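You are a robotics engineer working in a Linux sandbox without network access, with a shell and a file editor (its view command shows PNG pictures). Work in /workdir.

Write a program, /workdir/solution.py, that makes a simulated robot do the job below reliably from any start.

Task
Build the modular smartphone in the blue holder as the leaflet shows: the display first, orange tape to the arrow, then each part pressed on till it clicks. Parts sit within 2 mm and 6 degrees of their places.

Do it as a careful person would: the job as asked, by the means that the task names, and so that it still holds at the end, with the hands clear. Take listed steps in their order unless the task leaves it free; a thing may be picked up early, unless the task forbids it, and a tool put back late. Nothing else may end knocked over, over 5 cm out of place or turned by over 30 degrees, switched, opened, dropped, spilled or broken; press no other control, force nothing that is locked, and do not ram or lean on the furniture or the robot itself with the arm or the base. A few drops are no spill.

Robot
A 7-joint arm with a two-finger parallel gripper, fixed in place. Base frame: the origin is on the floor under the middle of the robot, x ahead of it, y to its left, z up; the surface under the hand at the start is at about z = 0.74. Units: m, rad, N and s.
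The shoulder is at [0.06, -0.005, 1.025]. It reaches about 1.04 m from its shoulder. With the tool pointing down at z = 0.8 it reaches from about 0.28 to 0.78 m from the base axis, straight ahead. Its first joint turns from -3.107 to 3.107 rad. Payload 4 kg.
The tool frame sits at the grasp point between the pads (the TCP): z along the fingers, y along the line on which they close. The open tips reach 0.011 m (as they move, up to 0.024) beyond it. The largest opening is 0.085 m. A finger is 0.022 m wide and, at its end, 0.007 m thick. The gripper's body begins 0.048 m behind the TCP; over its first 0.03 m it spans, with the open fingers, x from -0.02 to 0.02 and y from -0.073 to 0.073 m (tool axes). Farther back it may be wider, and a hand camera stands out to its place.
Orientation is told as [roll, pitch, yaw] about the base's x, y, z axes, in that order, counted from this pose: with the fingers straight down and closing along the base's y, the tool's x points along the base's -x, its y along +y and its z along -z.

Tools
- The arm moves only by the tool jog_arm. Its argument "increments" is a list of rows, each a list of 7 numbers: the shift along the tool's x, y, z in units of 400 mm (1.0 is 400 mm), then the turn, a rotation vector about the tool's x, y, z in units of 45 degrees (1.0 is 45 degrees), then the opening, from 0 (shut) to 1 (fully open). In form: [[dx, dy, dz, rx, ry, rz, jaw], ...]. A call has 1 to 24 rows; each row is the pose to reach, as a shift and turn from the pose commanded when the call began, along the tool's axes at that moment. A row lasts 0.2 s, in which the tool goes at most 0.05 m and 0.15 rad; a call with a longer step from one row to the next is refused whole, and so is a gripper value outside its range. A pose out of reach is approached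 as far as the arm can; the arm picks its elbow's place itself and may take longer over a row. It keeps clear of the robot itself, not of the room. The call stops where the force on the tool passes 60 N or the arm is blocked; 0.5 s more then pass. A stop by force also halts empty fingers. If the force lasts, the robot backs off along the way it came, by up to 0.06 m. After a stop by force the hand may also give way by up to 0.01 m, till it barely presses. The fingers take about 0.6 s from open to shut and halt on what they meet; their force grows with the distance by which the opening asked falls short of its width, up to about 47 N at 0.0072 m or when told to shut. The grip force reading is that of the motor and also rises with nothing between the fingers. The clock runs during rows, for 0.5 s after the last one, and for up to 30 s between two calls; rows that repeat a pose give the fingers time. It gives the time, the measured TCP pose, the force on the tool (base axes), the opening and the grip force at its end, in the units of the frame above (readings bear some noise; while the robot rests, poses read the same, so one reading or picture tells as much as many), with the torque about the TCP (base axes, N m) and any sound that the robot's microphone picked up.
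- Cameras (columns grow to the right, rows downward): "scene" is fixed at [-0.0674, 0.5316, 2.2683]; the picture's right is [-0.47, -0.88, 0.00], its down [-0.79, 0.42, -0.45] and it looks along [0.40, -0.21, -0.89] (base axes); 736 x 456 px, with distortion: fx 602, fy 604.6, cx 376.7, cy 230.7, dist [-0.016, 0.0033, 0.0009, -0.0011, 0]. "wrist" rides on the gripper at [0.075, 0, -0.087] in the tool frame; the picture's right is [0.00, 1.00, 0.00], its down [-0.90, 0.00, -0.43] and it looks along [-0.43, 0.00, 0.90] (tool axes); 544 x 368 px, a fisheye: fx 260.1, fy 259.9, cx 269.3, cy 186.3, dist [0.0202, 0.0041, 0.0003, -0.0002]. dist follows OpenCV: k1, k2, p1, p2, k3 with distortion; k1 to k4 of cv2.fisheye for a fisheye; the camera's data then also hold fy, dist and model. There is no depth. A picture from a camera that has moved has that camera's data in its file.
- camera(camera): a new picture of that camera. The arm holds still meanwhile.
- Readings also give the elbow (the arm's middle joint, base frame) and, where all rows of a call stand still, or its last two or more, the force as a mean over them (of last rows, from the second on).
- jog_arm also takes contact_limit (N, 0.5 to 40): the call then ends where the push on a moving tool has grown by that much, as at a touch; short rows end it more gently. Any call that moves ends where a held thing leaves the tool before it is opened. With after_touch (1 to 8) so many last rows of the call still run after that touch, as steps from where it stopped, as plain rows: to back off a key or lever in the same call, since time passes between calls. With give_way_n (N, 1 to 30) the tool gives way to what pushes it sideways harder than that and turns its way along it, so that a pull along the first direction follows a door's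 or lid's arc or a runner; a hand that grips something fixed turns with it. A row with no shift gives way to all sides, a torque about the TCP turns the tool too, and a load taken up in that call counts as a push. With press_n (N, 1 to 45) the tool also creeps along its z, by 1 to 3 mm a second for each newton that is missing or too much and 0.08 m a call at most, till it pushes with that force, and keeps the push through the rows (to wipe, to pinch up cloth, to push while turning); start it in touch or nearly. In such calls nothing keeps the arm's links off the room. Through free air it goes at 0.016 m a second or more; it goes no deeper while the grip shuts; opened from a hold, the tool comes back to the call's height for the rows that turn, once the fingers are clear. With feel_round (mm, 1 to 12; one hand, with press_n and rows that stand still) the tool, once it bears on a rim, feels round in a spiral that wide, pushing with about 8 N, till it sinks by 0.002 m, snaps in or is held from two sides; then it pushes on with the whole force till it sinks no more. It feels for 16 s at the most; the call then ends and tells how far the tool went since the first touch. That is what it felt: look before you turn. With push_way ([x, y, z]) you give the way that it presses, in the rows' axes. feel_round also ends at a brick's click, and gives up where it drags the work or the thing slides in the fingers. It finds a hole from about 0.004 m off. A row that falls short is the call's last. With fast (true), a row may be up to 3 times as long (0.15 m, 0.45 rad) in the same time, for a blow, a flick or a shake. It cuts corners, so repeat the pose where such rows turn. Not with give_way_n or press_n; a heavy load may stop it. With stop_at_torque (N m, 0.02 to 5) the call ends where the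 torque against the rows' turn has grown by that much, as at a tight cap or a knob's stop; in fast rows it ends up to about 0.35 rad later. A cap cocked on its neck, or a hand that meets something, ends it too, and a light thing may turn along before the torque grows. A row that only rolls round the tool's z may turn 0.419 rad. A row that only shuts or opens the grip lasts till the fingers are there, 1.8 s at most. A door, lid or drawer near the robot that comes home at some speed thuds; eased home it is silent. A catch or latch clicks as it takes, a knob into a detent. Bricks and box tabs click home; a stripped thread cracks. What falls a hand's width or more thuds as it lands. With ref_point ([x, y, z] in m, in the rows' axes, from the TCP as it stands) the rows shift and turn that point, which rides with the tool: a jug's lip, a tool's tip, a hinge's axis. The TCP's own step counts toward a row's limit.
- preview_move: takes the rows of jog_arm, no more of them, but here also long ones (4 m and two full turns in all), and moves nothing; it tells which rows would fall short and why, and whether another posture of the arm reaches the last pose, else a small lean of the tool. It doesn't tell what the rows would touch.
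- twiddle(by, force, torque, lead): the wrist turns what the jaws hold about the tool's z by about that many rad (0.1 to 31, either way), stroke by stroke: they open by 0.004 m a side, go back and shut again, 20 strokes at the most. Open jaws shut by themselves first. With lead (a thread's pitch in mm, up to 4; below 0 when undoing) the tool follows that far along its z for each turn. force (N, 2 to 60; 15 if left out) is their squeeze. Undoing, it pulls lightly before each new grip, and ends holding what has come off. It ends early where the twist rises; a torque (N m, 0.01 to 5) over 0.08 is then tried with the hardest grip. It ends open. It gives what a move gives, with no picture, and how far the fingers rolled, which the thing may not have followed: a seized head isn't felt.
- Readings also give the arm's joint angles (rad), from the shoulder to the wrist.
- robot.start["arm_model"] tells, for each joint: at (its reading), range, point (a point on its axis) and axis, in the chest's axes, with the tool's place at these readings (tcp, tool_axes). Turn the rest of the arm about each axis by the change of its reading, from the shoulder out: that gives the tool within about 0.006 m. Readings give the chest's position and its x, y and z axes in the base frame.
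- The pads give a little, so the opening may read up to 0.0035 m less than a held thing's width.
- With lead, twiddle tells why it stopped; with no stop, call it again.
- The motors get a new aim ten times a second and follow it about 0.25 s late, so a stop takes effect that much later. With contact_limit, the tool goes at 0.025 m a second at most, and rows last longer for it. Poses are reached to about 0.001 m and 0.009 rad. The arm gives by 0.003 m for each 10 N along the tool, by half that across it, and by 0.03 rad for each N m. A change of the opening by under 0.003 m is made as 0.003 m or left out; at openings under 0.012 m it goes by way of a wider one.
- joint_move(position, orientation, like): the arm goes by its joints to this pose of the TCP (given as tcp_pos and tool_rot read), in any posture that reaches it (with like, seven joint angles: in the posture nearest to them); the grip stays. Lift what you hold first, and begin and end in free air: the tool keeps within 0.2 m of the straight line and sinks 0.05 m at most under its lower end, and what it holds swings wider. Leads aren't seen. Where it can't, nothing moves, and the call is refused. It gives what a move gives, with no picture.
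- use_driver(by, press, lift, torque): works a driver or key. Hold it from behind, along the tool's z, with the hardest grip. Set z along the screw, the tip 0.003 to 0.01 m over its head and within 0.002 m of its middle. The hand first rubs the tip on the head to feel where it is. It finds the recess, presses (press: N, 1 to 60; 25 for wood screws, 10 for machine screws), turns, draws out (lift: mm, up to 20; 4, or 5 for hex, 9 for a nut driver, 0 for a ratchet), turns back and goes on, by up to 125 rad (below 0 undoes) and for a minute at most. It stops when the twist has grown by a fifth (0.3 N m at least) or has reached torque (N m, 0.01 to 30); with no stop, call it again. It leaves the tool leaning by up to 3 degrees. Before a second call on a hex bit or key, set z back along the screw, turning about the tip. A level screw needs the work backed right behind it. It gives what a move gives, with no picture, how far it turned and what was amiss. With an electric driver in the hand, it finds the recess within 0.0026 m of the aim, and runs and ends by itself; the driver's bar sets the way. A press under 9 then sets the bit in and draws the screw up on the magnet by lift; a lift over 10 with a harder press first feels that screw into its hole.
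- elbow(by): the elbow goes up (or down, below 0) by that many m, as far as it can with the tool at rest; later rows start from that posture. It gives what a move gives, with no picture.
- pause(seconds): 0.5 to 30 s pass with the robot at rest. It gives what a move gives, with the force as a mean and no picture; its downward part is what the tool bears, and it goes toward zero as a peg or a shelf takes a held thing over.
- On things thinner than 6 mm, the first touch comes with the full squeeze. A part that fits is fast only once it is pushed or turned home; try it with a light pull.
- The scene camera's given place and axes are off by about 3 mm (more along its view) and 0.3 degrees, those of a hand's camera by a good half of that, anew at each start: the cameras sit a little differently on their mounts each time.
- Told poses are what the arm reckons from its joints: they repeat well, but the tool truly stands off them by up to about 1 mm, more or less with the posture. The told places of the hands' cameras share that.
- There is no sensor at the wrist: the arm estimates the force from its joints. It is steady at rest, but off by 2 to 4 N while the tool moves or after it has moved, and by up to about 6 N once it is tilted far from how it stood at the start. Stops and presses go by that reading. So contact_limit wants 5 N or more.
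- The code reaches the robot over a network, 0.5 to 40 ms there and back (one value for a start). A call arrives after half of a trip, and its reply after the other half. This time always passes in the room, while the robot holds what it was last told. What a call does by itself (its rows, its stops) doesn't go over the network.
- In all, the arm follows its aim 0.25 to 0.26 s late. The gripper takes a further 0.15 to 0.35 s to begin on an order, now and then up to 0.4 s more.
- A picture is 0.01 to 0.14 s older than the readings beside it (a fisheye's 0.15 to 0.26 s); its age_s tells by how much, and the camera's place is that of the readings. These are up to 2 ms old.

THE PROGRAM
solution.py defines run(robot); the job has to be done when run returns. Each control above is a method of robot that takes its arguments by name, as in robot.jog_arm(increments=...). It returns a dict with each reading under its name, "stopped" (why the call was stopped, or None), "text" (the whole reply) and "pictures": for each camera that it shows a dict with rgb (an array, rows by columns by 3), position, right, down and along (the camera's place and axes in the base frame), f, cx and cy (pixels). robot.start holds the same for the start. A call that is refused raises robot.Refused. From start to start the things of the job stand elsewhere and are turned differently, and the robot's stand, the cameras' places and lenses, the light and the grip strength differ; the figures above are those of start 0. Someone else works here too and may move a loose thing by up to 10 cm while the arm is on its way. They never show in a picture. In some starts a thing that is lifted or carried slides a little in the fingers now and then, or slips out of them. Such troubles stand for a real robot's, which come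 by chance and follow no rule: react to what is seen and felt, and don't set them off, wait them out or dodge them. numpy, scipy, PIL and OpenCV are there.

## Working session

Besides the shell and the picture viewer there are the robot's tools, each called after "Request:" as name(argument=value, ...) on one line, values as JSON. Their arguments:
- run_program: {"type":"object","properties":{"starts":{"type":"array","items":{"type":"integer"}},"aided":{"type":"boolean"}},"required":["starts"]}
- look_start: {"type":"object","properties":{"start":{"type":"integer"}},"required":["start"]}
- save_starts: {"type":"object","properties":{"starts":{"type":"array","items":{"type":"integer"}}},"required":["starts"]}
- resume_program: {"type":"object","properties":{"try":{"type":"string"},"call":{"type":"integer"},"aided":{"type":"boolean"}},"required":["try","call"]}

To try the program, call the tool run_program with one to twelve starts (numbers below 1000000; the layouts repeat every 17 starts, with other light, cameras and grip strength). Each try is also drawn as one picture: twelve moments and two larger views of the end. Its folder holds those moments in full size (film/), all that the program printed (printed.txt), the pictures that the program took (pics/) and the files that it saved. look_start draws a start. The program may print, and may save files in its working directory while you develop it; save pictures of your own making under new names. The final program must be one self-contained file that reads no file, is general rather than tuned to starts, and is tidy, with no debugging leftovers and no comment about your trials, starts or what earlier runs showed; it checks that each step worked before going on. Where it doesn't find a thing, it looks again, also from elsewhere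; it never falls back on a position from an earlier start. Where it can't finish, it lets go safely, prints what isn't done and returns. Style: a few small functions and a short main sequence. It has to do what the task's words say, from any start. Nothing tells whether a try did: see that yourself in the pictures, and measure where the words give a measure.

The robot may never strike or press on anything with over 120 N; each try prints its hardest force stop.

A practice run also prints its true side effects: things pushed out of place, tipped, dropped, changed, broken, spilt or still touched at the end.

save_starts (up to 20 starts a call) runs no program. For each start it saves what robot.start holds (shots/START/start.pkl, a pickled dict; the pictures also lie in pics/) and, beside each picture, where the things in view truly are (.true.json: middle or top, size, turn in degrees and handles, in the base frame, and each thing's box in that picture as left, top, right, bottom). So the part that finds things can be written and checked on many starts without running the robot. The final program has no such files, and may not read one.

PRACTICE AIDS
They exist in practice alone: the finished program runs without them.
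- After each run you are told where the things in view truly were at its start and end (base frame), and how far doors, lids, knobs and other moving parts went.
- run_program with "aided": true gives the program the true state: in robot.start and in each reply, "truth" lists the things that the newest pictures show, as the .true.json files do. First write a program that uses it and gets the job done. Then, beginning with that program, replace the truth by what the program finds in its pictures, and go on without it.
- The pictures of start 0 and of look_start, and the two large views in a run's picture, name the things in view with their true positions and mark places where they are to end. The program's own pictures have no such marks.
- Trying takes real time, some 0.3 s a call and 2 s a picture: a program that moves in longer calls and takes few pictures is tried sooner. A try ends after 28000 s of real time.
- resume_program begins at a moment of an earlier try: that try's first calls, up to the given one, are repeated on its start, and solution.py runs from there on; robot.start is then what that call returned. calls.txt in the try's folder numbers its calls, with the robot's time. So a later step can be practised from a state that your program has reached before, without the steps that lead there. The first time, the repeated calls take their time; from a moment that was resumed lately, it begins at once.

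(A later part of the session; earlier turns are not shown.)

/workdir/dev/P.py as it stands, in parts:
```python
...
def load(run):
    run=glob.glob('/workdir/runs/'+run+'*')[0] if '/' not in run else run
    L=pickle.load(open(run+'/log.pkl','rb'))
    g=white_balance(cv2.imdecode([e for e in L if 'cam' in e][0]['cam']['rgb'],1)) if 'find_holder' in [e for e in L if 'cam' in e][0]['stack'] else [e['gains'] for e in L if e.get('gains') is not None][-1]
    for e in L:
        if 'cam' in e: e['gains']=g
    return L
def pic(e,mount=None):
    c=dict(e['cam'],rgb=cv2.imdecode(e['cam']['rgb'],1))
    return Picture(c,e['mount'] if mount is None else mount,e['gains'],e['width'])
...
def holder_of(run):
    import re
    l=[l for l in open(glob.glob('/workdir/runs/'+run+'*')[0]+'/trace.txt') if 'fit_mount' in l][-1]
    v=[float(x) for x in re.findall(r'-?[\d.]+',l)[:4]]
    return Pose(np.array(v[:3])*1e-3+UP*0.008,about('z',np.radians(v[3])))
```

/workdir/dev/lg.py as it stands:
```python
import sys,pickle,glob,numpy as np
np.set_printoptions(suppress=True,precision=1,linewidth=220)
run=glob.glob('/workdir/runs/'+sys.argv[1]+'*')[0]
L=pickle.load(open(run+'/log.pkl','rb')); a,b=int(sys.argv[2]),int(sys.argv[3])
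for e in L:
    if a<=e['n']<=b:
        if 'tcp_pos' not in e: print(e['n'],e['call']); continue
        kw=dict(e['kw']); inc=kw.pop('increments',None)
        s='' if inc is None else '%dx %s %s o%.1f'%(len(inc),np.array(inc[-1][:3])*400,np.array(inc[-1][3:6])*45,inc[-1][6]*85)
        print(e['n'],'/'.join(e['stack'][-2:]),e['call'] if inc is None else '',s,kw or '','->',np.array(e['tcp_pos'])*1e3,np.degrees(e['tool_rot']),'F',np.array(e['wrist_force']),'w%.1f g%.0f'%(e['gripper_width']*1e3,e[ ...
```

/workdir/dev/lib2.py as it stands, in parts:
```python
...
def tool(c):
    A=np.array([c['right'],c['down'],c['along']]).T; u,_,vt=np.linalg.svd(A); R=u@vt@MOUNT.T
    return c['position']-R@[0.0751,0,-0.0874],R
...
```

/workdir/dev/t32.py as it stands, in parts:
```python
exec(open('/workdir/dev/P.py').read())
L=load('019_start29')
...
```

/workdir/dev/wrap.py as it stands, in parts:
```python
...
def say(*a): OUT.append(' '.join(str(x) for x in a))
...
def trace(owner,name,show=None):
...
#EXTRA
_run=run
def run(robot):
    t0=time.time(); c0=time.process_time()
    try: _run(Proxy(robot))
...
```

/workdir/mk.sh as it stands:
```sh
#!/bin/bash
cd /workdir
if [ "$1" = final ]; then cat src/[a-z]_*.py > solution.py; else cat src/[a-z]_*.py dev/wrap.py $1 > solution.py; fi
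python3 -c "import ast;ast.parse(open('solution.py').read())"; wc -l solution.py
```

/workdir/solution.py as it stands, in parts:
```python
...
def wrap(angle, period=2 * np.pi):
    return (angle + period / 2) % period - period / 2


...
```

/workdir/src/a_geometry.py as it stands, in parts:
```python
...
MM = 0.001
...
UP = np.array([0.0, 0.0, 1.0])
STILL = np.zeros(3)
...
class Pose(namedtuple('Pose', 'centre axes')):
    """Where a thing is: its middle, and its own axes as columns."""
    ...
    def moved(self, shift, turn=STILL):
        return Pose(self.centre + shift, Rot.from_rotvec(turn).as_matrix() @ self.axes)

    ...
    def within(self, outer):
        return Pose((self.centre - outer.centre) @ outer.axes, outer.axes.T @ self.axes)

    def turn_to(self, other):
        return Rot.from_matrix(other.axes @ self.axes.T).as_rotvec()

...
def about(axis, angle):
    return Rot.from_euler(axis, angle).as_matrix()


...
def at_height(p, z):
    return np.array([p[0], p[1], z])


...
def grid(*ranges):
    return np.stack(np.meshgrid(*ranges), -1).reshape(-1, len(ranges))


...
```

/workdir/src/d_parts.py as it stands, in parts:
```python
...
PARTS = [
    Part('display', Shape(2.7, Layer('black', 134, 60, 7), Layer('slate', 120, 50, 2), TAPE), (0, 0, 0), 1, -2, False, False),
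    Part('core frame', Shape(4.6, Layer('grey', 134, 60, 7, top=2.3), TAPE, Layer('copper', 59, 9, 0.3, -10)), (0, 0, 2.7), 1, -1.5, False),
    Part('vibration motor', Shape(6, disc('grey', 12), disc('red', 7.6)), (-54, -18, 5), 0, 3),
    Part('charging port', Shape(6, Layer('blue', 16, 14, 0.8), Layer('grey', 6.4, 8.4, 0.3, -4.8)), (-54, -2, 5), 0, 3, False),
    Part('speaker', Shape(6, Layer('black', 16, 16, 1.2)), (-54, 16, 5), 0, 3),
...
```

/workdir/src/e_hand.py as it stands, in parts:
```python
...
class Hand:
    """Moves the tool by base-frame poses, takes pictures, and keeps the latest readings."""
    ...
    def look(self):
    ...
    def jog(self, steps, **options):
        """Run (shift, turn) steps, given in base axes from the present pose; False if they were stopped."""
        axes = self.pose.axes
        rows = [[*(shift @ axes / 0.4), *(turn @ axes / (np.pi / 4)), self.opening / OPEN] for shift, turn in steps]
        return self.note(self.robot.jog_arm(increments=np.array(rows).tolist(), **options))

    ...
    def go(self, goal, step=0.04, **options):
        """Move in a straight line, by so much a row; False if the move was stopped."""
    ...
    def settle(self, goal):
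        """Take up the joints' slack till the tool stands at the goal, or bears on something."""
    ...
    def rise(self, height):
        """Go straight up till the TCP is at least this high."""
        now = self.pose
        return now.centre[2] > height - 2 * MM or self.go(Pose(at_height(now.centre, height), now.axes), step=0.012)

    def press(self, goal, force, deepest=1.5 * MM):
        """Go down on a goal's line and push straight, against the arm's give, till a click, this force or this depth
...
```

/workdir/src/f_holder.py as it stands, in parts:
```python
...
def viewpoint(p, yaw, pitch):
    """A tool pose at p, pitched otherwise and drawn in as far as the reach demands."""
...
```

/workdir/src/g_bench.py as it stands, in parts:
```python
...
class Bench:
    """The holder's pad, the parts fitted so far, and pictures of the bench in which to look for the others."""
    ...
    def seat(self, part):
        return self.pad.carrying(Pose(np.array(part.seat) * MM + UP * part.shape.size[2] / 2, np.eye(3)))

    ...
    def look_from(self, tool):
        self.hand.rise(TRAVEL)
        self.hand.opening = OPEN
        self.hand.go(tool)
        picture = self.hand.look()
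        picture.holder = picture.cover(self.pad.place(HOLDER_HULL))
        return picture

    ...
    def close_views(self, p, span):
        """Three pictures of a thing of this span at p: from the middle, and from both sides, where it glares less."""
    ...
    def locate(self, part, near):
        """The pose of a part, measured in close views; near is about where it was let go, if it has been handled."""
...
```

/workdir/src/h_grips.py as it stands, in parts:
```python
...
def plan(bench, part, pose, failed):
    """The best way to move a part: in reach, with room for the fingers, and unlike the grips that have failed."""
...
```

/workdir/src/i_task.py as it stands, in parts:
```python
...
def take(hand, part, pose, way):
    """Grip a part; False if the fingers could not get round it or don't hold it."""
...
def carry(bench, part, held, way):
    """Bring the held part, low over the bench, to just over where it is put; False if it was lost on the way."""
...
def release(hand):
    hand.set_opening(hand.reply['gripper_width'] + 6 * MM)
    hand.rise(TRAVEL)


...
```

```bash
cd /workdir && python3 - <<'EOF'
import pickle,numpy as np
np.set_printoptions(suppress=True,precision=2,linewidth=220)
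s=pickle.load(open('shots/'+sorted(__import__('os').listdir('shots'))[0]+'/start.pkl','rb'))
for j in s['arm_model']['joints'] if isinstance(s['arm_model'],dict) and 'joints' in s['arm_model'] else [s['arm_model']]: print(j)
for r,ns in (('019_start23',[5,30,100,300,500,640,660,670,680,690,699,701,705,720]),('019_start29',[5,30,100,500,1000,1104,1150,1165,1180,1200,1250,1300,1330,1345,1350,1355,1364])):
    L=pickle.load(open(f'runs/{r}/log.pkl','rb')); print(r)
    for n in ns:
        e=[e for e in L if e['n']>=n and 'tcp_pos' in e][0]
        print(e['n'],e['stack'][-1:],np.array(e['joint angles']),np.array(e['tcp_pos']),np.degrees(e['tool_rot']).round(0),np.array(e['elbow']))
EOF
for s in 18 23 29 31; do echo "## $s"; grep "calibrate\|F7" runs/019_start$s/trace.txt | cut -c1-200; grep -o "err \[[^]]*\]" runs/019_start$s/trace.txt | head -18 | tr -d '\n' | sed 's/err //g'; echo; done
```

```text
{'at': [0.02705, 0.52796, 0.69551, 1.46119, -0.3447, 1.27601, -2.44014], 'range': [[-3.05433, 3.05433], [-2.19911, 2.19911], [-3.05433, 3.05433], [0.03491, 2.53073], [-3.05433, 3.05433], [-2.04204, 2.04204], [-3.05433, 3.05433]], 'point': [[0.06, 0.0, -0.1284], [0.0601, -0.0054, 0.0], [0.1663, -0.0089, 0.1817], [0.2756, -0.001, 0.3614], [0.4314, -0.1247, 0.2989], [0.509, -0.1899, 0.2682], [0.5093, -0.1898, 0.1007]], 'axis': [[0.0, 0.0, 1.0], [-0.0271, 0.9996, 0.0], [-0.5036, -0.0137, -0.8639], [0.5324, 0.7825, -0.3228], [-0.7314, 0.6173, 0.29], [0.6451, 0.7641, 0.0007], [-0.0009, -0.0002, 1.0]], 'slides': [False, False, False, False, False, False, False], 'tcp': [0.5094, -0.1897, -0.0413], 'tool_axes': [[-1.0, -0.0003, -0.0009], [-0.0003, 1.0, 0.0002], [0.0009, 0.0002, -1.0]]}
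019_start23
5 ('calibrate',) [ 0.57  1.09  0.07  0.7   0.02  1.22 -0.55] [0.69 0.36 0.84] [  0.   9. 180.] [0.38 0.2  1.22]
30 ('calibrate',) [ 0.25  1.13 -0.4   0.76  0.36  1.3  -0.52] [0.69 0.25 0.82] [  -0.   -0. -180.] [0.43 0.09 1.21]
100 ('carry',) [ 0.2   1.18 -0.58  0.8   0.55  1.28  0.95] [0.68 0.25 0.79] [ -0.   0. -90.] [0.44 0.07 1.19]
300 ('press',) [ 0.4   1.19 -0.16  0.65  0.16  1.31 -0.51] [0.68 0.3  0.79] [  0.  -0. 180.] [0.42 0.15 1.18]
500 ('take',) [-0.1   1.09 -0.09  0.9   0.09  1.16  0.03] [ 0.72 -0.04  0.79] [   0.    0. -180.] [ 0.43 -0.04  1.22]
641 ('inspect',) [ 0.04  0.79 -0.14  1.48  0.13  0.89 -0.21] [0.6  0.06 0.81] [  0.   0. 180.] [0.36 0.   1.32]
660 ('inspect',) [-0.12  0.79 -0.13  1.48  0.12  0.89 -0.05] [ 0.6  -0.02  0.81] [  0.  -0. 180.] [ 0.35 -0.04  1.32]
670 ('take',) [ 0.26  0.83  0.25  1.49 -0.25  0.85 -1.41] [0.6  0.06 0.79] [ 0.  0. 95.] [0.36 0.07 1.31]
680 ('carry',) [ 0.24  0.96  0.4   1.94  1.36 -1.23 -0.4 ] [0.57 0.23 0.8 ] [  -1.   57. -110.] [0.4  0.08 1.26]
690 ('release',) [ 0.22  1.06  0.36  1.91  1.32 -1.24 -0.31] [0.57 0.23 0.76] [   0.   57. -108.] [0.42 0.07 1.23]
699 ('inspect',) [ 1.03  1.26  1.44  1.37  1.9  -1.52 -2.82] [0.58 0.24 0.81] [  -0.   -0. -180.] [0.28 0.34 1.15]
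701 ('take',) [ 1.03  1.46  1.77  1.38  1.64 -1.78 -3.06] [0.58 0.24 0.81] [ -0.   0. 164.] [0.29 0.35 1.06]
705 ('take',) [ 1.03  1.46  1.77  1.38  1.64 -1.78 -3.06] [0.57 0.24 0.81] [ -0.   0. 164.] [0.29 0.35 1.06]
720 () [ 0.99  1.44  1.96  1.32  1.6  -1.97 -3.06] [0.57 0.24 0.88] [ -0.   0. 164.] [0.3  0.34 1.07]
019_start29
5 ('calibrate',) [ 0.48  1.09  0.06  0.69 -0.03  1.32 -0.45] [0.68 0.31 0.84] [  0.   3. 180.] [0.39 0.17 1.22]
30 ('calibrate',) [ 0.15  1.08 -0.42  0.89  0.39  1.24 -0.49] [0.69 0.2  0.82] [  -0.   -0. -180.] [0.43 0.05 1.23]
100 ('take',) [ 0.52  1.19 -0.61  0.87  0.6   1.22  0.61] [0.56 0.44 0.77] [ -0.   0. -87.] [0.4  0.19 1.18]
500 ('press',) [ 0.18  1.04 -0.14  1.    0.13  1.1   1.26] [0.69 0.15 0.79] [  0.   0. -90.] [0.42 0.06 1.24]
1000 ('press',) [-0.02  1.1  -0.04  1.12 -0.78  1.08  2.01] [0.69 0.2  0.79] [  0.  40. -90.] [ 0.43 -0.01  1.22]
1104 ('press_home',) [ 0.48  1.09  0.72  0.96 -0.65  1.28 -1.46] [0.69 0.14 0.81] [ 0.  0. 90.] [0.4  0.17 1.21]
1150 ('inspect',) [ 0.23  1.03  0.37  0.97 -0.33  1.2   0.09] [0.7  0.06 0.81] [   0.   -0. -180.] [0.41 0.08 1.24]
1165 ('take',) [ 0.48  1.13  0.77  0.96 -0.72  1.28 -1.99] [0.7  0.13 0.8 ] [ 0. -0. 57.] [0.4  0.17 1.2 ]
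1180 ('press',) [-0.07  1.02  0.1   1.97  1.38 -1.04 -0.21] [0.57 0.18 0.77] [   0.   57. -114.] [ 0.42 -0.03  1.25]
1200 ('take',) [ 0.8   1.    0.79  1.46  2.36 -1.01 -1.91] [0.58 0.21 0.77] [   0.    0. -120.] [0.31 0.25 1.25]
1250 ('press',) [ 0.48  1.13  0.74  0.93  2.45 -1.29 -1.45] [0.7  0.14 0.8 ] [  0.   0. -90.] [0.4  0.17 1.2 ]
1300 ('take',) [ 0.62  1.36  1.47  0.92  1.8  -1.62 -2.84] [0.7  0.14 0.81] [  -0.    0. -180.] [0.4  0.23 1.11]
1330 ('press',) [ 0.63  1.37  1.48  0.94  1.78 -1.61 -2.84] [0.7  0.14 0.8 ] [  0.   0. 180.] [0.4  0.23 1.1 ]
1345 ('press_home',) [ 0.63  1.43  1.67  0.92  1.62 -1.73 -3.07] [0.7  0.14 0.81] [  0.   0. 167.] [0.41 0.23 1.08]
1350 ('press_home',) [ 0.63  1.43  1.67  0.92  1.62 -1.73 -3.07] [0.7  0.14 0.81] [  0.   0. 167.] [0.41 0.23 1.08]
1355 ('press_home',) [ 0.63  1.43  1.67  0.92  1.62 -1.73 -3.07] [0.7  0.14 0.81] [  0.   0. 167.] [0.41 0.23 1.08]
1364 () [ 0.62  1.36  1.73  0.88  1.65 -1.81 -3.06] [0.7  0.14 0.87] [  1.   0. 169.] [0.4  0.23 1.11]
## 18
   press F7 -> 1.2 | [-0.2 0.2 3. ]1 [-0.2 0.2 1.2]0 [0.9 0.2 1.2]4 [0.8 0.2 1.2]7 [0.9 0.3 1.2]10 [-0.7 -0.7 1.1]1
  calibrate [584.6 145.5 754.7] y-89.9 t0 mount [ 0.4  1.3 -0.7] [-0.19, -0.2, 0.09]
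[-0.9  0.4 -1.3][-0.6  0.6 -1.3][-0.9  0.9 -1.3][-0.1  1.2 -1.5][-0.5  0.6 -1.4][-0.7  1.2 -1.4][-0.9  1.5 -1.3][-1.4  0.3 -2.3][-4.2  9.5 12.2][-0.2  1.2 -2.2][-1.2  0.  -0.8][-0.5  0.  -0.8][-1.2  0.1 -0.9][-0.5  0.9 -0.8][-1.4  0.7 -0.7][-1.   0.4 -1. ][-0.9  0.3 -0.9][-0.9  0.8 -0.9]
## 23
   press F7 -> -0.9 | [0.3 0.3 2.5]-1 [-0.3 0.3 -0.4]0 [0.  0.4 -0.9]3 [0.  0.4 -0.9]5 [-0.1 0.3 -0.9]0
  calibrate [684.3 244.4 756.3] y-90.1 t0 mount [ 1.7  1.1 -1.4] [-0.02, -0.16, 0.02]
[ 0.  -0.2  0.6][-0.4 -0.9  0.3][-0.5 -0.8  0.7][-0.2 -0.5  0.5][-1.   0.1  0.5][-0.8 -0.4  0.8][-1.1 -0.7  0.8][-0.6 -0.4  0.9][-0.8 -0.9  0.6][-0.8 -0.4  0.4][-0.5 -0.7  0.2][-0.9 -0.8  0.3][-0.3 -0.4  0.5][-1.4 -0.7  1.2][-0.7 -0.6  1.3][-0.1 -1.1  1. ][-1.2 -0.2  0.6][-0.9 -1.   0.9]
## 29
   press F7 -> 0.4 | [0.3 -0.3 3.5]2 [0.2 -0.1 1.6]1 [0.2 0.1 0.4]4 [0.1 0.1 0.4]7 [0.1 0.1 0.4]11 [-0.5 -0.1 1. ]3
  calibrate [686.1 195.3 756.2] y-90.0 t0 mount [ 1.4 -0.7 -4.4] [-0.24, -0.17, 0.01]
[1.  0.8 0.5][1.1 0.1 0.7][1.1 0.1 0.7][1.4 0.1 0.4][1.6 0.3 0.7][ 0.9  0.3 -0.1][1.7 0.5 0.9][1.1 0.1 0.7][1.  0.3 0.5][1.  0.8 0.5][1.6 0.5 1.1][1.1 0.8 0.5][1.  0.7 0.9][0.9 0.3 0.8][ 0.2 -3.3 -6.7][ 0.5  0.2 -2.8][0.8 0.1 0.9][0.7 0.8 0.4]
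## 31
   press F7 -> -0.3 | [0.3 -0.1 2.2]0 [0. 0. 0.3]0 [0.3 0.1 -0.2]3 [0.3 0.1 -0.2]6 [0.5 -0.1 -0.3]8 [-0.4 -0.6 0.2]0
  calibrate [635.5 195.6 755.3] y-90.0 t0 mount [ 0.6  0.4 -2.4] [-0.18, -0.05, 0.29]
[ 0.4  0.5 -0. ][0.6 0.8 0.3][ 0.4  0.5 -0.1][ 0.5  0.3 -0.1][ 0.5  0.6 -0.4][ 0.8  0.4 -0.2][0.6 0.4 0.3][ 0.3  0.4 -1.5][0.5 0.2 0.2][ 8.3  4.7 10.3][0.6 0.1 0.3][0.5 0.5 0.3][-0.2  0.2  0.4][-0.   0.8  0.5][0.3 0.4 0.5][0.4 0.3 0.3][0.3 0.7 0.3][-0.5  1.   0.3]
```

```bash
cd /workdir && python3 dev/lg.py 019_start29 1124 1149 | cut -c1-200; echo; python3 dev/lg.py 019_start29 1212 1232 | cut -c1-200
```

```text
1124 install/take  1x [-0.1  0.6  0.3] [0. 0. 0.] o21.6  -> [673.6 -45.1 772.1] [   0.2   -0.1 -150. ] F [-1.3 -0.2  1.8] w21.6 g0  
1125 install/take  1x [-0.2 -0.3  0.4] [0. 0. 0.] o21.6  -> [673.5 -45.  772.1] [   0.2   -0.1 -150. ] F [-1.3 -0.1  1.8] w21.6 g0  
1126 install/take  1x [-0.1 -0.2  0.4] [0. 0. 0.] o21.6  -> [673.  -45.5 771.1] [   0.2   -0.1 -150. ] F [-1.3 -0.2  1.9] w21.6 g0  
1127 install/take  1x [ 0.4 -0.4 -0.4] [0. 0. 0.] o21.6  -> [672.9 -44.2 772.1] [   0.2   -0.1 -150. ] F [-1.7 -0.6  2.1] w21.6 g0  
1128 install/take  1x [-0.   0.6  0.4] [0. 0. 0.] o21.6  -> [673.5 -45.  771.1] [   0.1   -0.1 -150. ] F [-0.4 -0.7  2.4] w21.6 g0  
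1129 install/take  1x [-0.1 -0.2 -0.4] [0. 0. 0.] o21.6  -> [673.6 -45.  771.4] [   0.2   -0.1 -150. ] F [-0.5 -0.8  2.4] w21.6 g0  
1130 install/take  3x [0. 0. 0.] [0. 0. 0.] o5.6  -> [673.6 -44.8 771.6] [   0.2   -0.1 -150. ] F [-0.5 -0.8  2.7] w13.5 g44  
1131 install/carry  5x [ -0.1   0.1 -36.2] [ 0. -0. -0.] o5.6  -> [672.6 -45.  807.8] [   0.2   -0.1 -150. ] F [-0.7 -0.8  1.4] w13.5 g44  
1132 install/carry  11x [ 118.3 -144.9   -0.7] [ 0.2  0.1 30. ] o5.6  -> [702.9 139.4 808.3] [  -0.2    0.2 -179.8] F [-0.6 -0.2  1.3] w13.5 g44  
1133 install/carry  2x [-0.3 -0.2  0.5] [-0.2 -0.2  0.2] o5.6  -> [701.8 140.2 808.6] [  0.2  -0.2 179.7] F [-0.6 -0.1  1.5] w13.5 g44  
1134 install/carry  1x [0.7 0.4 1. ] [-0.   0.1 -0.2] o5.6  -> [703.4 138.9 807.8] [  -0.2    0.2 -179.7] F [0.  0.4 2.3] w13.5 g44  
1135 install/carry  1x [-0.6 -0.6  0.4] [-0.   0.   0.2] o5.6  -> [702.4 140.1 806.7] [ -0.2   0.2 179.7] F [-0.5  0.4  3.2] w13.5 g44  
1136 install/carry  1x [ 0.2  0.4 -0.5] [ 0.  -0.  -0.2] o5.6  -> [703.4 139.1 807.8] [ -0.2   0.2 179.8] F [-0.6 -0.2  2.4] w13.5 g45  
1137 install/carry  1x [-0.6 -0.4  0.4] [-0.  -0.1  0. ] o5.6  -> [702.4 140.2 807.1] [ -0.2   0.2 179.8] F [0.1 0.5 2.1] w13.5 g44  
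1138 install/carry  1x [ 0.2  0.4 -0.2] [-0.  -0.1  0. ] o5.6  -> [702.3 139.2 807.4] [  -0.2   -0.2 -179.9] F [-1.3  0.3  2.3] w13.5 g45  
1139 install/carry  1x [ 0.3 -0.4  0.1] [0. 0. 0.] o5.6  -> [703.  140.  807.4] [  -0.2   -0.2 -179.9] F [-0.8  0.1  1.2] w13.5 g45  
1140 put_in/press  2x [-0.2  0.2  1.8] [0. 0. 0.] o5.6  -> [702.5 139.7 805.3] [  -0.2   -0.2 -179.9] F [-1.3  0.   1.3] w13.5 g44  
1141 put_in/press  2x [0.1 0.  1.8] [0. 0. 0.] o5.6  -> [702.3 140.2 803.9] [  -0.2   -0.2 -179.9] F [-1.  -0.2  3.5] w4.5 g0 stopped in row 2: the held thing left the tool; th 
1142 put_in/press  2x [0.2 0.3 2.8] [0. 0. 0.] o5.6  -> [702.6 140.6 803.4] [  -0.2   -0.1 -179.9] F [-1.8 -0.1  6.5] w4.5 g0  
1143 put_in/press  2x [-1.1  0.2  2.8] [-0.  -0.2  0. ] o5.6  -> [702.6 140.2 803.4] [  -0.2    0.  -179.9] F [-2.   0.2  9.3] w4.5 g0  
1144 put_in/press  2x [-0.8  0.1  2.8] [-0.  -0.2  0. ] o5.6  -> [702.7 139.9 803.2] [  -0.3   -0.3 -179.8] F [-1.3 -0.3 12.5] w4.5 g0  
1145 put_in/press  2x [-0.8  0.1  2.8] [-0.  -0.2  0. ] o5.6  -> [702.6 139.8 803.1] [  -0.3   -0.1 -179.8] F [-0.9 -0.9 14.8] w4.5 g0  
1146 put_in/press  2x [-0.8  0.1  2.8] [-0.  -0.2  0. ] o5.6  -> [702.7 138.3 802.5] [  -0.2    0.  -179.9] F [-1.1 -2.4 18.1] w4.8 g0  
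1147 put_in/press  2x [  3.5  -0.6 -12.6] [ 0.1  0.7 -0. ] o5.6  -> [702.8 139.8 803.5] [  -0.2    0.  -179.9] F [-0.5  0.6  4.8] w4.5 g0  
1148 put_in/release  3x [0. 0. 0.] [0. 0. 0.] o10.5  -> [702.6 139.6 802.9] [  -0.2    0.  -179.9] F [-0.2 -0.4  3.4] w10.8 g0  
1149 put_in/release  2x [ 0.  -0.  -9.1] [ 0.  0. -0.] o10.5  -> [702.5 139.3 811.5] [  -0.2    0.  -179.9] F [-1.6  0.1  0.8] w10.5 g0  

1212 put_in/press  2x [-0.1 -0.   1.8] [0. 0. 0.] o5.6  -> [703.3 139.6 801.6] [   0.     0.1 -179.9] F [0.  0.3 6.7] w13.2 g35  
1213 put_in/press  2x [ 0.   0.  -3.2] [0. 0. 0.] o5.6  -> [703.1 139.6 801.7] [   0.     0.1 -179.9] F [0.8 0.5 2.4] w13.2 g35  
1214 put_in/press  2x [-0.1 -0.   2.8] [0. 0. 0.] o5.6  -> [703.3 139.6 801.6] [   0.     0.1 -179.9] F [0.1 0.4 4.9] w13.2 g35  
1215 put_in/press  2x [-1.2  0.   2.8] [-0.  -0.2 -0. ] o5.6  -> [703.1 139.6 801.6] [   0.     0.4 -179.9] F [0.9 0.3 8.7] w13.2 g35  
1216 put_in/press  2x [-0.8  0.   2.8] [-0.  -0.2 -0. ] o5.6  -> [703.2 139.6 801.5] [  -0.1    0.2 -179.9] F [ 2.1 -0.2 11.9] w13.2 g35  
1217 put_in/press  2x [-0.8  0.   2.8] [-0.  -0.2  0. ] o5.6  -> [703.2 139.6 801.5] [  -0.1    0.2 -179.9] F [ 0.5 -0.5 16. ] w13.2 g35  
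1218 put_in/press  2x [-0.8  0.   2.8] [-0.  -0.2  0. ] o5.6  -> [703.1 139.6 801.5] [  -0.1    0.5 -179.9] F [ 1.7 -0.4 18.2] w13.2 g35  
1219 put_in/press  2x [-0.8  0.   2.8] [-0.  -0.2  0. ] o5.6  -> [703.1 139.7 801.4] [   0.1    0.4 -179.9] F [ 2.1  0.5 21.8] w13.2 g36  
1220 put_in/press  2x [-0.8  0.   2.8] [-0.  -0.2 -0. ] o5.6  -> [703.2 139.6 801.4] [  -0.1    0.2 -179.8] F [ 1.9 -1.2 25.5] w13.5 g35  
1221 put_in/press  2x [-0.8  0.   2.8] [-0.  -0.2  0. ] o5.6  -> [703.1 139.6 801.3] [  -0.2    0.4 -179.8] F [ 1.4 -0.6 29.3] w13.5 g35  
1222 put_in/press  2x [-0.8  0.   2.8] [-0.  -0.2  0. ] o5.6  -> [702.9 139.6 801.3] [  -0.2    0.6 -179.8] F [ 2.3 -0.8 32.7] w13.5 g36  
1223 put_in/press  2x [-0.8  0.   2.8] [-0.  -0.2  0. ] o5.6  -> [702.9 139.6 801.3] [  -0.1    0.6 -179.8] F [ 2.3 -1.6 35.3] w13.5 g36  
1224 put_in/press  2x [-0.8  0.   2.8] [-0.  -0.2  0. ] o5.6  -> [702.9 139.6 801.2] [  -0.2    0.5 -179.9] F [ 1.4 -1.2 39.8] w13.5 g36  
1225 put_in/press  2x [-0.8  0.   2.8] [-0.  -0.2  0. ] o5.6  -> [702.8 139.6 801.2] [  -0.2    0.7 -179.9] F [ 2.9 -1.1 42.8] w13.5 g36  
1226 put_in/press  2x [-0.8  0.   2.8] [-0.  -0.2  0. ] o5.6  -> [702.9 139.6 801.2] [  -0.3    0.4 -179.8] F [ 2.2 -1.  45.8] w13.5 g36  
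1227 put_in/press  2x [ 10.   -0.6 -36.3] [ 0.2  2.1 -0. ] o5.6  -> [703.4 140.1 801.6] [   0.     0.  -179.8] F [-0.7  1.2  3. ] w13.5 g36  
1228 put_in/release  3x [0. 0. 0.] [0. 0. 0.] o19.5  -> [703.3 140.1 801.6] [   0.     0.  -179.8] F [-0.2  1.1  2.4] w19.5 g0  
1229 put_in/release  2x [  0.    0.  -10.4] [ 0.  0. -0.] o19.5  -> [703.1 139.9 811.9] [   0.     0.  -179.8] F [-1.9 -1.   0.5] w19.5 g0  
1230 put_in/press_home  13x [-0.8  0.2 -0.1] [  0.    0.  -89.8] o0.0  -> [702.9 139.8 812.2] [  0.3   0.1 -90.3] F [-1.1 -0.1  1.9] w0.0 g46  
1231 put_in/press_home  2x [-0.2 -0.6 -0.2] [ 0.3 -0.1 -0.3] o0.0  -> [702.5 139.6 812.6] [ -0.1  -0.3 -89.9] F [-1.1 -0.2  2.3] w0.0 g46  
1232 put_in/press_home  1x [ 0.1 -0.2  2.6] [-0.   0.2 -0. ] o0.0  -> [702.1 139.5 809.7] [ -0.1  -0.3 -89.9] F [-0.4 -0.1  2.7] w0.0 g46  
```

```bash
cd /workdir && cat > dev/mkres.py <<'EOF'
# usage: mkres.py run call body.py  -> dev/_res.py with restored bench
import sys,pickle,glob,re,numpy as np
run,call,body=sys.argv[1],int(sys.argv[2]),sys.argv[3]
exec(open('/workdir/dev/P.py').read())
d=glob.glob('/workdir/runs/'+run+'*')[0]
L=pickle.load(open(d+'/log.pkl','rb'))
C=[e for e in L if 'cam' in e and e['n']<=call]
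offs=[]
for e in C:
    prev=[q for q in L if q['n']<e['n'] and 'tcp_pos' in q][-1]
    if e.get('gains') is not None: offs.append(pic(e).tool.centre-prev['tcp_pos'])
l=[l for l in open(d+'/trace.txt') if l.strip().startswith('calibrate')][-1]
v=[float(x) for x in re.findall(r'-?[\d.]+',l)[:4]]
last=[e for e in L if e['n']<=call and 'increments' in e['kw']][-1]
part=[e for e in L if e['n']>call][0]['part']
src='''
def restore(robot):
    hand=Hand(robot); hand.mount=np.array(%r); hand.gains=np.array(%r); hand.offsets=[np.array(%r)]*30; hand.opening=%r
    b=Bench.__new__(Bench); b.hand=hand; b.close=[]; b.emptied=[]; b.pictures=[]
    b.pad=Pose(np.array(%r)*MM,about('z',np.radians(%r))); b.fitted=[p.name for p in PARTS].index(%r)
    return hand,b
'''%(C[-1]['mount'].tolist(),C[-1]['gains'].tolist(),np.mean(offs,0).tolist(),last['kw']['increments'][-1][6]*0.085,v[:3],v[3],part)
open('/workdir/dev/_res.py','w').write(src+open(body).read())
print(src)
EOF
cat > dev/e1.py <<'EOF'
def tr(hand,names=('lens ring','camera bezel')):
    hand.look()
    say('   truth',[(t['name'][:6],t['centre'],t['yaw'],t['tilt']) for t in ST['truth'] if t['name'] in names])
def _run(robot):
    hand,b=restore(robot)
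    part=PARTS[17]._replace(tips=0.5)
    b.pictures=[b.look_from(viewpoint(at_height(b.pad.centre+[-0.2,0,0],0.87),np.pi,0.3))]
    pose=b.locate(part,np.array([.674,-.0446,.748]))
    way=plan(b,part,pose,[])
    take(hand,part,pose,way); tr(hand)
    carry(b,part,pose.within(way.take),way); tr(hand)
    hand.press(way.put,5,deepest=MM); hand.press(way.put,42,deepest=MM); tr(hand)
    def rep(tag): say(tag,(hand.pose.centre-way.put.centre)*1e3,hand.reply['wrist_force'],hand.clicks,hand.reply['text'][:420].replace('\n',' '))
    if not hand.clicks:
        hand.jog([(STILL,STILL)]*3,press_n=30,feel_round=3); rep('feel'); tr(hand)
    if not hand.clicks:
        for k in range(3):
            hand.jog([(STILL,UP*0.1*i) for i in range(1,7)],press_n=30); rep('twist')
            if hand.clicks: break
        tr(hand)
    if not hand.clicks:
        hand.rise(0.812); put=way.put.moved(b.seat(PARTS[18]).centre-b.seat(part).centre)
        hand.go(put.moved(UP*0.012)); hand.settle(put.moved(UP*0.0075))
        hand.press(put,5,deepest=MM); hand.press(put,42,deepest=MM); tr(hand)
    release(hand)
    b.close_views(b.seat(part).centre,0.014)
EOF
python3 dev/mkres.py 019_start29 1104 dev/e1.py && ./mk.sh dev/_res.py
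```

```text
Traceback (most recent call last):
  File "/workdir/dev/mkres.py", line 5, in <module>
    d=glob.glob('/workdir/runs/'+run+'*')[0]
                ~~~~~~~~~~~~~~~~^~~~
TypeError: can only concatenate str (not "function") to str
```

Request:
resume_program(try="019_start29", call=1104, aided=true)

```text
start 29: the program ran to its end; ended at 1353 s after 17 calls; force stops 0; side effects: none; picture: runs/020_start29/film.png
truly, at the start (base frame, m): display module middle [0.556, 0.438, 0.753], turned -87.0 degrees; core frame middle [0.651, 0.443, 0.754], turned -87.0 degrees; speaker module middle [0.552, 0.079, 0.755], turned -101.0 degrees; charging port module middle [0.542, 0.028, 0.755], turned -101.0 degrees; vibration motor middle [0.532, -0.023, 0.755], turned -101.0 degrees; module bracket middle [0.694, -0.108, 0.754], turned -101.0 degrees; logic board middle [0.561, 0.324, 0.753], turned -87.0 degrees; processor shield middle [0.522, -0.074, 0.754], turned -101.0 degrees; sim holder middle [0.596, 0.017, 0.754], turned -101.0 degrees; wide camera middle [0.586, -0.034, 0.754], turned -101.0 degrees; zoom camera middle [0.576, -0.085, 0.754], turned -101.0 degrees; earpiece module middle [0.66, 0.058, 0.754], turned -101.0 degrees; slim battery middle [0.656, 0.329, 0.755], turned -87.0 degrees; charging coil middle [0.751, 0.333, 0.754], turned -87.0 degrees; teal back shell middle [0.746, 0.447, 0.755], turned -87.0 degrees; camera bezel middle [0.709, -0.031, 0.754], turned -101.0 degrees
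truly, at the end (base frame, m): display module middle [0.685, 0.195, 0.757], turned -90.0 degrees; core frame middle [0.685, 0.195, 0.761], turned -90.0 degrees; teal back shell middle [0.685, 0.195, 0.766], turned -90.0 degrees; camera bezel middle [0.694, 0.14, 0.773], turned -90.0 degrees; lens ring middle [0.673, -0.045, 0.747], turned -137.0 degrees; lens ring middle [0.803, 0.156, 0.742], turned 177.0 degrees; direction pad middle [0.58, 0.595, 0.753], turned -90.0 degrees; orange stick module middle [0.58, 0.644, 0.754], turned -90.0 degrees; housing parts board middle [0.653, 0.403, 0.749], turned -87.0 degrees; pink game button middle [0.635, 0.595, 0.753], turned -90.0 degrees; purple game button middle [0.635, 0.644, 0.753], turned -90.0 degrees; teal stick module middle [0.58, 0.693, 0.754], turned -90.0 degrees; teal thumb cap middle [0.69, 0.595, 0.751], turned -90.0 degrees; yellow game button middle [0.635, 0.693, 0.753], turned -90.0 degrees
Stopped: the blue holder was not found. Not fitted: display, core frame, vibration motor, charging port, speaker, module bracket, logic board, SIM holder, radio shield, processor shield, earpiece, zoom camera, wide camera, battery, charging coil, back shell, camera bezel, first lens ring, second lens ring
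calls 17 clicks 0 last None real 33 cpu 15
```

```bash
cd /workdir && python3 - <<'EOF'
s=open('dev/mkres.py').read()
s=s.replace("run,call,body=sys.argv[1],int(sys.argv[2]),sys.argv[3]\nexec(open('/workdir/dev/P.py').read())\n","exec(open('/workdir/dev/P.py').read())\nrun,call,body=sys.argv[1],int(sys.argv[2]),sys.argv[3]\n").replace("print(src)\n","")
open('dev/mkres.py','w').write(s)
s=open('dev/wrap.py').read()
s=s.replace("#EXTRA\n_run=run\n","#EXTRA\n_run=run\n")
open('dev/wrap.py','w').write(s)
EOF
python3 dev/mkres.py 019_start29 1104 dev/e1.py && ./mk.sh dev/_res.py && tail -32 solution.py | head -8 | cut -c1-200
```

```text
1165 solution.py

def restore(robot):
    hand=Hand(robot); hand.mount=np.array([0.0013937916834965713, -0.0006688805249446473, -0.004429287080720039, -0.004121251341868661, -0.0030276221600089473, 0.00018315434449826557]); hand.gains=np.
    b=Bench.__new__(Bench); b.hand=hand; b.close=[]; b.emptied=[]; b.pictures=[]
    b.pad=Pose(np.array([686.1, 195.3, 756.2])*MM,about('z',np.radians(-90.0))); b.fitted=[p.name for p in PARTS].index('first lens ring')
    return hand,b
def tr(hand,names=('lens ring','camera bezel')):
    hand.look()
```

Request:
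resume_program(try="019_start29", call=1104, aided=true)

```text
start 29: the program ran to its end; ended at 1429 s after 98 calls; force stops 0; side effects: none; picture: runs/021_start29/film.png
truly, at the start (base frame, m): display module middle [0.556, 0.438, 0.753], turned -87.0 degrees; core frame middle [0.651, 0.443, 0.754], turned -87.0 degrees; speaker module middle [0.552, 0.079, 0.755], turned -101.0 degrees; charging port module middle [0.542, 0.028, 0.755], turned -101.0 degrees; vibration motor middle [0.532, -0.023, 0.755], turned -101.0 degrees; module bracket middle [0.694, -0.108, 0.754], turned -101.0 degrees; logic board middle [0.561, 0.324, 0.753], turned -87.0 degrees; processor shield middle [0.522, -0.074, 0.754], turned -101.0 degrees; sim holder middle [0.596, 0.017, 0.754], turned -101.0 degrees; wide camera middle [0.586, -0.034, 0.754], turned -101.0 degrees; zoom camera middle [0.576, -0.085, 0.754], turned -101.0 degrees; earpiece module middle [0.66, 0.058, 0.754], turned -101.0 degrees; slim battery middle [0.656, 0.329, 0.755], turned -87.0 degrees; charging coil middle [0.751, 0.333, 0.754], turned -87.0 degrees; teal back shell middle [0.746, 0.447, 0.755], turned -87.0 degrees; camera bezel middle [0.709, -0.031, 0.754], turned -101.0 degrees
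truly, at the end (base frame, m): display module middle [0.685, 0.195, 0.757], turned -90.0 degrees; core frame middle [0.685, 0.195, 0.761], turned -90.0 degrees; wide camera middle [0.702, 0.139, 0.766], turned -90.0 degrees; teal back shell middle [0.685, 0.195, 0.766], turned -90.0 degrees; camera bezel middle [0.694, 0.14, 0.773], turned -90.0 degrees; lens ring middle [0.686, 0.14, 0.776], turned 177.0 degrees; lens ring middle [0.803, 0.156, 0.742], turned 177.0 degrees; module parts board middle [0.629, -0.016, 0.748], turned -101.0 degrees; phone leaflet middle [0.939, 0.195, 0.873], turned -90.0 degrees; housing parts board middle [0.653, 0.403, 0.749], turned -87.0 degrees; spares board middle [0.66, -0.275, 0.749], turned -90.0 degrees
calls 98 clicks 1 last None real 148 cpu 2
```

```bash
cd /workdir && cat $(ls -d runs/* | tail -1)/trace.txt | cut -c1-620
```

```text
   rival_mark 0.00
  inspect #3 at [674. -45. 748.] -> 0.64 [674.  -44.6 747.8] y-87.3 t0 err [1.  0.4 0.8] y49.7 (tilt 0)
  plan [674, -45, 771]@[0, 210] -> [703, 140, 799]@[0, 180] w14 
  take True e [-0.1 -0.1 -0.1] w 13.5 F 43
   truth [('camera', [0.694, 0.14, 0.773], -90.0, 0), ('lens r', [0.673, -0.045, 0.747], -137.0, 0), ('lens r', [0.803, 0.156, 0.742], 177.0, 0)]
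  carry True w 13.5 F 42
   truth [('camera', [0.694, 0.14, 0.773], -90.0, 0), ('lens r', [0.702, 0.139, 0.783], -167.0, 0), ('lens r', [0.803, 0.156, 0.742], 177.0, 0)]
  press F5 -> 1.5 | [0.1 -0.1 3.7]2 [0. -0.  2.8]2 [0.3 -0.  1.6]4 [0.3 -0.  1.5]7 [0.2 -0.1 1.5]7 [0.2 -0.  1.6]4
  press F42 -> 0.7 | [0.5 -0.  1. ]36 [0.6 0.1 0.9]40 [0.6 0.1 0.8]42 [0.5 0.2 0.8]46 [0.7 0.2 0.7]49 [0.7 0.4 1.1]5
   truth [('camera', [0.694, 0.14, 0.773], -90.0, 0), ('lens r', [0.702, 0.14, 0.777], -167.0, 3), ('lens r', [0.803, 0.156, 0.742], 177.0, 0)]
feel [ 0.  -0.4  1.2] [3.3, 3.6, 6.7] 0 time_s: 1392.2 tcp_pos: [0.7023, 0.1392, 0.8003] tool_rot: [-0.003, 0.012, -3.136] wrist_force: [3.3, 3.6, 6.7] mean force: [-1.92, 0.0, 9.02] ft_torque: [0.27, -0.18, -0.09] gripper_width: 0.0135 grasp_force: 43.5 joint angles: [0.321, 1.054, 0.288, 0.939, -0.274, 1.168, -0.065] elbow: [0.41, 0.1101, 1.2311] joints allow a turn about the tool's z of: [3.316, -3.491] the tool went since the first touch: [-0.0006, -0.
   truth [('camera', [0.694, 0.139, 0.773], -90.0, 0), ('lens r', [0.702, 0.139, 0.777], -167.0, 1), ('lens r', [0.803, 0.156, 0.742], 177.0, 0)]
twist [ 1.5 -0.3  1. ] [-5.8, 1.5, 30.2] 0 time_s: 1394.9 tcp_pos: [0.7038, 0.1393, 0.8001] tool_rot: [-0.007, 0.017, -2.546] wrist_force: [-5.8, 1.5, 30.2] ft_torque: [0.05, -0.16, -0.21] gripper_width: 0.0132 grasp_force: 42.8 joint angles: [0.262, 1.054, 0.148, 0.925, -0.154, 1.159, 0.468] elbow: [0.4151, 0.0899, 1.232] joints allow a turn about the tool's z of: [3.84, -2.967] chest position: [-0.0006, 0.0, 1.0249] chest axes: [[1.0, 0.0, 0.0007], [0.0, 1.
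twist [1.8 0.5 1.1] [-5.9, 2.1, 30.9] 0 time_s: 1396.7 tcp_pos: [0.7041, 0.1401, 0.8002] tool_rot: [-0.008, 0.014, -1.939] wrist_force: [-5.9, 2.1, 30.9] ft_torque: [0.06, 0.1, -0.27] gripper_width: 0.0135 grasp_force: 42.5 joint angles: [0.206, 1.068, 0.007, 0.892, -0.026, 1.183, 1.009] elbow: [0.4219, 0.0701, 1.228] joints allow a turn about the tool's z of: [4.538, -2.269] chest position: [-0.0007, 0.0, 1.0249] chest axes: [[1.0, 0.0, 0.0009], [0.0, 1.0
twist [1.1 0.2 1. ] [-5.5, 2.1, 31.2] 0 time_s: 1398.4 tcp_pos: [0.7034, 0.1398, 0.8001] tool_rot: [-0.003, 0.012, -1.342] wrist_force: [-5.5, 2.1, 31.2] ft_torque: [0.02, 0.25, -0.18] gripper_width: 0.0135 grasp_force: 43.2 joint angles: [0.161, 1.075, -0.124, 0.881, 0.103, 1.194, 1.541] elbow: [0.426, 0.0539, 1.225] joints allow a turn about the tool's z of: [5.061, -1.745] chest position: [-0.0006, 0.0, 1.0249] chest axes: [[1.0, 0.0, 0.0008], [0.0, 1.0
   truth [('camera', [0.694, 0.139, 0.773], -90.0, 1), ('lens r', [0.703, 0.139, 0.777], -80.0, 2), ('lens r', [0.803, 0.156, 0.742], 177.0, 0)]
  press F5 -> 1.1 | [0.1 0.2 3.7]1 [0. 0.1 2.6]0 [0.3 0.2 1.2]3 [0.3 0.2 1.2]5 [0.3 0.2 1.1]7 [0. 0.1 1.2]2
     #84 press t=1416  snap [686.4 139.8 799. ] [-3.1, 0.4, 7.3]
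  press F42 -> -0.1 | [0.2 0.3 1. ]5 [0.1 0.2 -0.1]7 [0.1 0.2 -0.1]3
   truth [('camera', [0.694, 0.139, 0.773], -90.0, 0), ('lens r', [0.686, 0.139, 0.776], 177.0, 1), ('lens r', [0.803, 0.156, 0.742], 177.0, 0)]
```

```bash
cd /workdir && cat > dev/e2.py <<'EOF'
def tr(hand,names=('lens ring','camera bezel')):
    hand.look()
    say('   truth',[(t['name'][:6],t['centre'],t['yaw'],t['tilt']) for t in ST['truth'] if t['name'] in names])
def _run(robot):
    hand,b=restore(robot)
    part=PARTS[17]._replace(tips=0.5)
    b.pictures=[b.look_from(viewpoint(at_height(b.pad.centre+[-0.2,0,0],0.87),np.pi,0.3))]
    pose=b.locate(part,np.array([.803,.156,.743]))
    way=plan(b,part,pose,[])
    take(hand,part,pose,way); tr(hand)
    carry(b,part,pose.within(way.take),way); tr(hand)
    hand.press(way.put,5,deepest=MM); hand.press(way.put,42,deepest=MM); tr(hand)
    if not hand.clicks:
        hand.rise(0.812); put=way.put.moved(b.seat(PARTS[18]).centre-b.seat(part).centre)
        hand.go(put.moved(UP*0.012)); hand.settle(put.moved(UP*0.0075))
        hand.press(put,5,deepest=MM); hand.press(put,42,deepest=MM); tr(hand)
        nxt=PARTS[17]
    else: nxt=PARTS[18]
    release(hand)
    part=nxt._replace(tips=0.5)
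    pose=b.locate(part,np.array([.674,-.0446,.748]))
    way=plan(b,part,pose,[])
    take(hand,part,pose,way); tr(hand)
    carry(b,part,pose.within(way.take),way); tr(hand)
    hand.press(way.put,5,deepest=MM); hand.press(way.put,42,deepest=MM); tr(hand)
    release(hand)
    b.close_views(b.seat(part).centre,0.014)
EOF
python3 dev/mkres.py 019_start29 1104 dev/e2.py && ./mk.sh dev/_res.py
```

```text
1166 solution.py
```

Request:
resume_program(try="019_start29", call=1104, aided=true)

```text
start 29: the program ran to its end; ended at 1440 s after 121 calls; force stops 0; side effects: none; picture: runs/022_start29/film.png
truly, at the start (base frame, m): display module middle [0.556, 0.438, 0.753], turned -87.0 degrees; core frame middle [0.651, 0.443, 0.754], turned -87.0 degrees; speaker module middle [0.552, 0.079, 0.755], turned -101.0 degrees; charging port module middle [0.542, 0.028, 0.755], turned -101.0 degrees; vibration motor middle [0.532, -0.023, 0.755], turned -101.0 degrees; module bracket middle [0.694, -0.108, 0.754], turned -101.0 degrees; logic board middle [0.561, 0.324, 0.753], turned -87.0 degrees; processor shield middle [0.522, -0.074, 0.754], turned -101.0 degrees; sim holder middle [0.596, 0.017, 0.754], turned -101.0 degrees; wide camera middle [0.586, -0.034, 0.754], turned -101.0 degrees; zoom camera middle [0.576, -0.085, 0.754], turned -101.0 degrees; earpiece module middle [0.66, 0.058, 0.754], turned -101.0 degrees; slim battery middle [0.656, 0.329, 0.755], turned -87.0 degrees; charging coil middle [0.751, 0.333, 0.754], turned -87.0 degrees; teal back shell middle [0.746, 0.447, 0.755], turned -87.0 degrees; camera bezel middle [0.709, -0.031, 0.754], turned -101.0 degrees
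truly, at the end (base frame, m): display module middle [0.685, 0.195, 0.757], turned -90.0 degrees; core frame middle [0.685, 0.195, 0.761], turned -90.0 degrees; teal back shell middle [0.685, 0.195, 0.766], turned -90.0 degrees; camera bezel middle [0.694, 0.14, 0.773], turned -90.0 degrees; lens ring middle [0.686, 0.14, 0.777], turned 164.0 degrees; lens ring middle [0.702, 0.14, 0.776], turned 176.0 degrees; module parts board middle [0.629, -0.016, 0.748], turned -101.0 degrees; phone leaflet middle [0.939, 0.195, 0.873], turned -90.0 degrees; housing parts board middle [0.653, 0.403, 0.749], turned -87.0 degrees; spares board middle [0.66, -0.275, 0.749], turned -90.0 degrees
calls 121 clicks 1 last None real 116 cpu 4
```

```bash
cd /workdir && cat $(ls -d runs/* | tail -1)/trace.txt | cut -c1-220
```

```text
   rival_mark 0.00
  inspect #3 at [803. 156. 743.] -> 0.61 [804.6 157.1 743. ] y-21.0 t0 err [1.6 1.1 1. ] y-18.0 (tilt 0)
  plan [807, 157, 768]@[15, 180] -> [706, 140, 801]@[15, 180] w14 
  take True e [-0.3 -0.1 -0.4] w 13.5 F 44
   truth [('lens r', [0.673, -0.045, 0.747], -137.0, 0), ('lens r', [0.803, 0.157, 0.742], 177.0, 0)]
  carry True w 13.5 F 44
   truth [('camera', [0.694, 0.14, 0.773], -90.0, 0), ('lens r', [0.673, -0.045, 0.747], -137.0, 0), ('lens r', [0.702, 0.14, 0.783], 177.0, 0)]
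  press F5 -> 1.2 | [-0.5 0.3 4.1]3 [0.3 -0.4 2. ]2 [0.5 -0.1 1.2]5 [0.2 -0.1 1.2]7 [0.3 -0.2 1.2]9 [-0.2 -0.2 1.5]4
     #50 press t=1370  snap [704.7 140.  800.2] [-1.4, -1.4, 33.6]
  press F42 -> -1.0 | [0.1 -0.2 1.2]23 [0.2 0. 1.2]25 [0.1 0. 1.1]29 [-0. -0.1 1. ]32 [-0.  0.4 -1. ]33 [-0.1 0.4 -0.7]5
   truth [('camera', [0.694, 0.14, 0.773], -90.0, 0), ('lens r', [0.673, -0.045, 0.747], -137.0, 0), ('lens r', [0.702, 0.14, 0.776], 176.0, 1)]
   rival_mark 0.00
  inspect #55 at [674. -45. 748.] -> 0.66 [674.1 -44.6 748. ] y81.1 t0 err [1.1 0.4 1. ] y38.1 (tilt 0)
  plan [674, -45, 771]@[0, 210] -> [687, 140, 799]@[0, 180] w14 
  take True e [-0.3 -0.2 -0.4] w 13.5 F 42
   truth [('camera', [0.694, 0.14, 0.773], -90.0, 0), ('lens r', [0.673, -0.045, 0.747], -137.0, 0), ('lens r', [0.702, 0.14, 0.776], 176.0, 0)]
  carry True w 13.5 F 42
   truth [('camera', [0.694, 0.14, 0.773], -90.0, 0), ('lens r', [0.687, 0.14, 0.784], -166.0, 0), ('lens r', [0.702, 0.14, 0.776], 176.0, 0)]
  press F5 -> 1.2 | [-0.4 -0.1 4. ]2 [0.2 0. 2.6]1 [0.1 0.3 1.2]4 [0.2 0.3 1.2]5 [0.1 0.2 1.2]8 [0. 0.2 1.3]2
  press F42 -> 0.8 | [0. 0.2 1. ]33 [0. 0.2 1. ]36 [-0.1 0.2 1. ]39 [0. 0.3 0.9]43 [0. 0.3 0.8]46 [0.6 0.5 1.2]5
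   truth [('camera', [0.694, 0.14, 0.773], -90.0, 0), ('lens r', [0.687, 0.14, 0.777], -166.0, 0), ('lens r', [0.702, 0.14, 0.776], 177.0, 0)]
```

```bash
cd /workdir && cat > dev/e3.py <<'EOF'
def tr(hand,names=('lens ring',)):
    hand.look()
    say('   truth',[(t['name'][:6],t['centre'],t['yaw'],t['tilt']) for t in ST['truth'] if t['name'] in names][:1])
def _run(robot):
    hand,b=restore(robot)
    part=PARTS[18]._replace(tips=0.5)
    b.pictures=[b.look_from(viewpoint(at_height(b.pad.centre+[-0.2,0,0],0.87),np.pi,0.3))]
    pose=b.locate(part,np.array([.674,-.0446,.748]))
    way=plan(b,part,pose,[])
    take(hand,part,pose,way)
    carry(b,part,pose.within(way.take),way); tr(hand)
    def attempt(put):
        hand.go(put.moved(UP*0.005)); hand.settle(put.moved(UP*0.004))
        h=hand.press(put,16,deepest=MM); OUT.pop(); say('try',(put.centre-way.put.centre)*1e3,np.degrees(way.put.turn_to(put))[2].round(),'h %.1f'%(h*1e3),(hand.pose.centre-way.put.centre)*1e3,hand.clicks)
        hand.rise(put.centre[2]+0.006)
    for d in grid([0,-1,1],[0,-1,1],[0])*0.8*MM:
        attempt(way.put.moved(d))
        if hand.clicks: break
    for k in range(1,16):
        if hand.clicks: break
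        attempt(way.put.moved(STILL,UP*np.radians(7*k)))
    tr(hand)
    release(hand)
EOF
python3 dev/mkres.py 019_start29 1104 dev/e3.py && ./mk.sh dev/_res.py
```

```text
1162 solution.py
```

Request:
resume_program(try="019_start29", call=1104, aided=true)

```text
start 29: the program ran to its end; ended at 1486 s after 187 calls; force stops 0; side effects: none; picture: runs/023_start29/film.png
truly, at the start (base frame, m): display module middle [0.556, 0.438, 0.753], turned -87.0 degrees; core frame middle [0.651, 0.443, 0.754], turned -87.0 degrees; speaker module middle [0.552, 0.079, 0.755], turned -101.0 degrees; charging port module middle [0.542, 0.028, 0.755], turned -101.0 degrees; vibration motor middle [0.532, -0.023, 0.755], turned -101.0 degrees; module bracket middle [0.694, -0.108, 0.754], turned -101.0 degrees; logic board middle [0.561, 0.324, 0.753], turned -87.0 degrees; processor shield middle [0.522, -0.074, 0.754], turned -101.0 degrees; sim holder middle [0.596, 0.017, 0.754], turned -101.0 degrees; wide camera middle [0.586, -0.034, 0.754], turned -101.0 degrees; zoom camera middle [0.576, -0.085, 0.754], turned -101.0 degrees; earpiece module middle [0.66, 0.058, 0.754], turned -101.0 degrees; slim battery middle [0.656, 0.329, 0.755], turned -87.0 degrees; charging coil middle [0.751, 0.333, 0.754], turned -87.0 degrees; teal back shell middle [0.746, 0.447, 0.755], turned -87.0 degrees; camera bezel middle [0.709, -0.031, 0.754], turned -101.0 degrees
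truly, at the end (base frame, m): display module middle [0.685, 0.195, 0.757], turned -90.0 degrees; core frame middle [0.685, 0.195, 0.761], turned -90.0 degrees; wide camera middle [0.702, 0.139, 0.766], turned -90.0 degrees; teal back shell middle [0.685, 0.195, 0.766], turned -90.0 degrees; camera bezel middle [0.694, 0.14, 0.773], turned -90.0 degrees; lens ring middle [0.686, 0.14, 0.776], turned -139.0 degrees; lens ring middle [0.803, 0.156, 0.742], turned 177.0 degrees; module parts board middle [0.629, -0.016, 0.748], turned -101.0 degrees; phone leaflet middle [0.939, 0.195, 0.873], turned -90.0 degrees; housing parts board middle [0.653, 0.403, 0.749], turned -87.0 degrees; spares board middle [0.66, -0.275, 0.749], turned -90.0 degrees
calls 187 clicks 1 last None real 212 cpu 2
```

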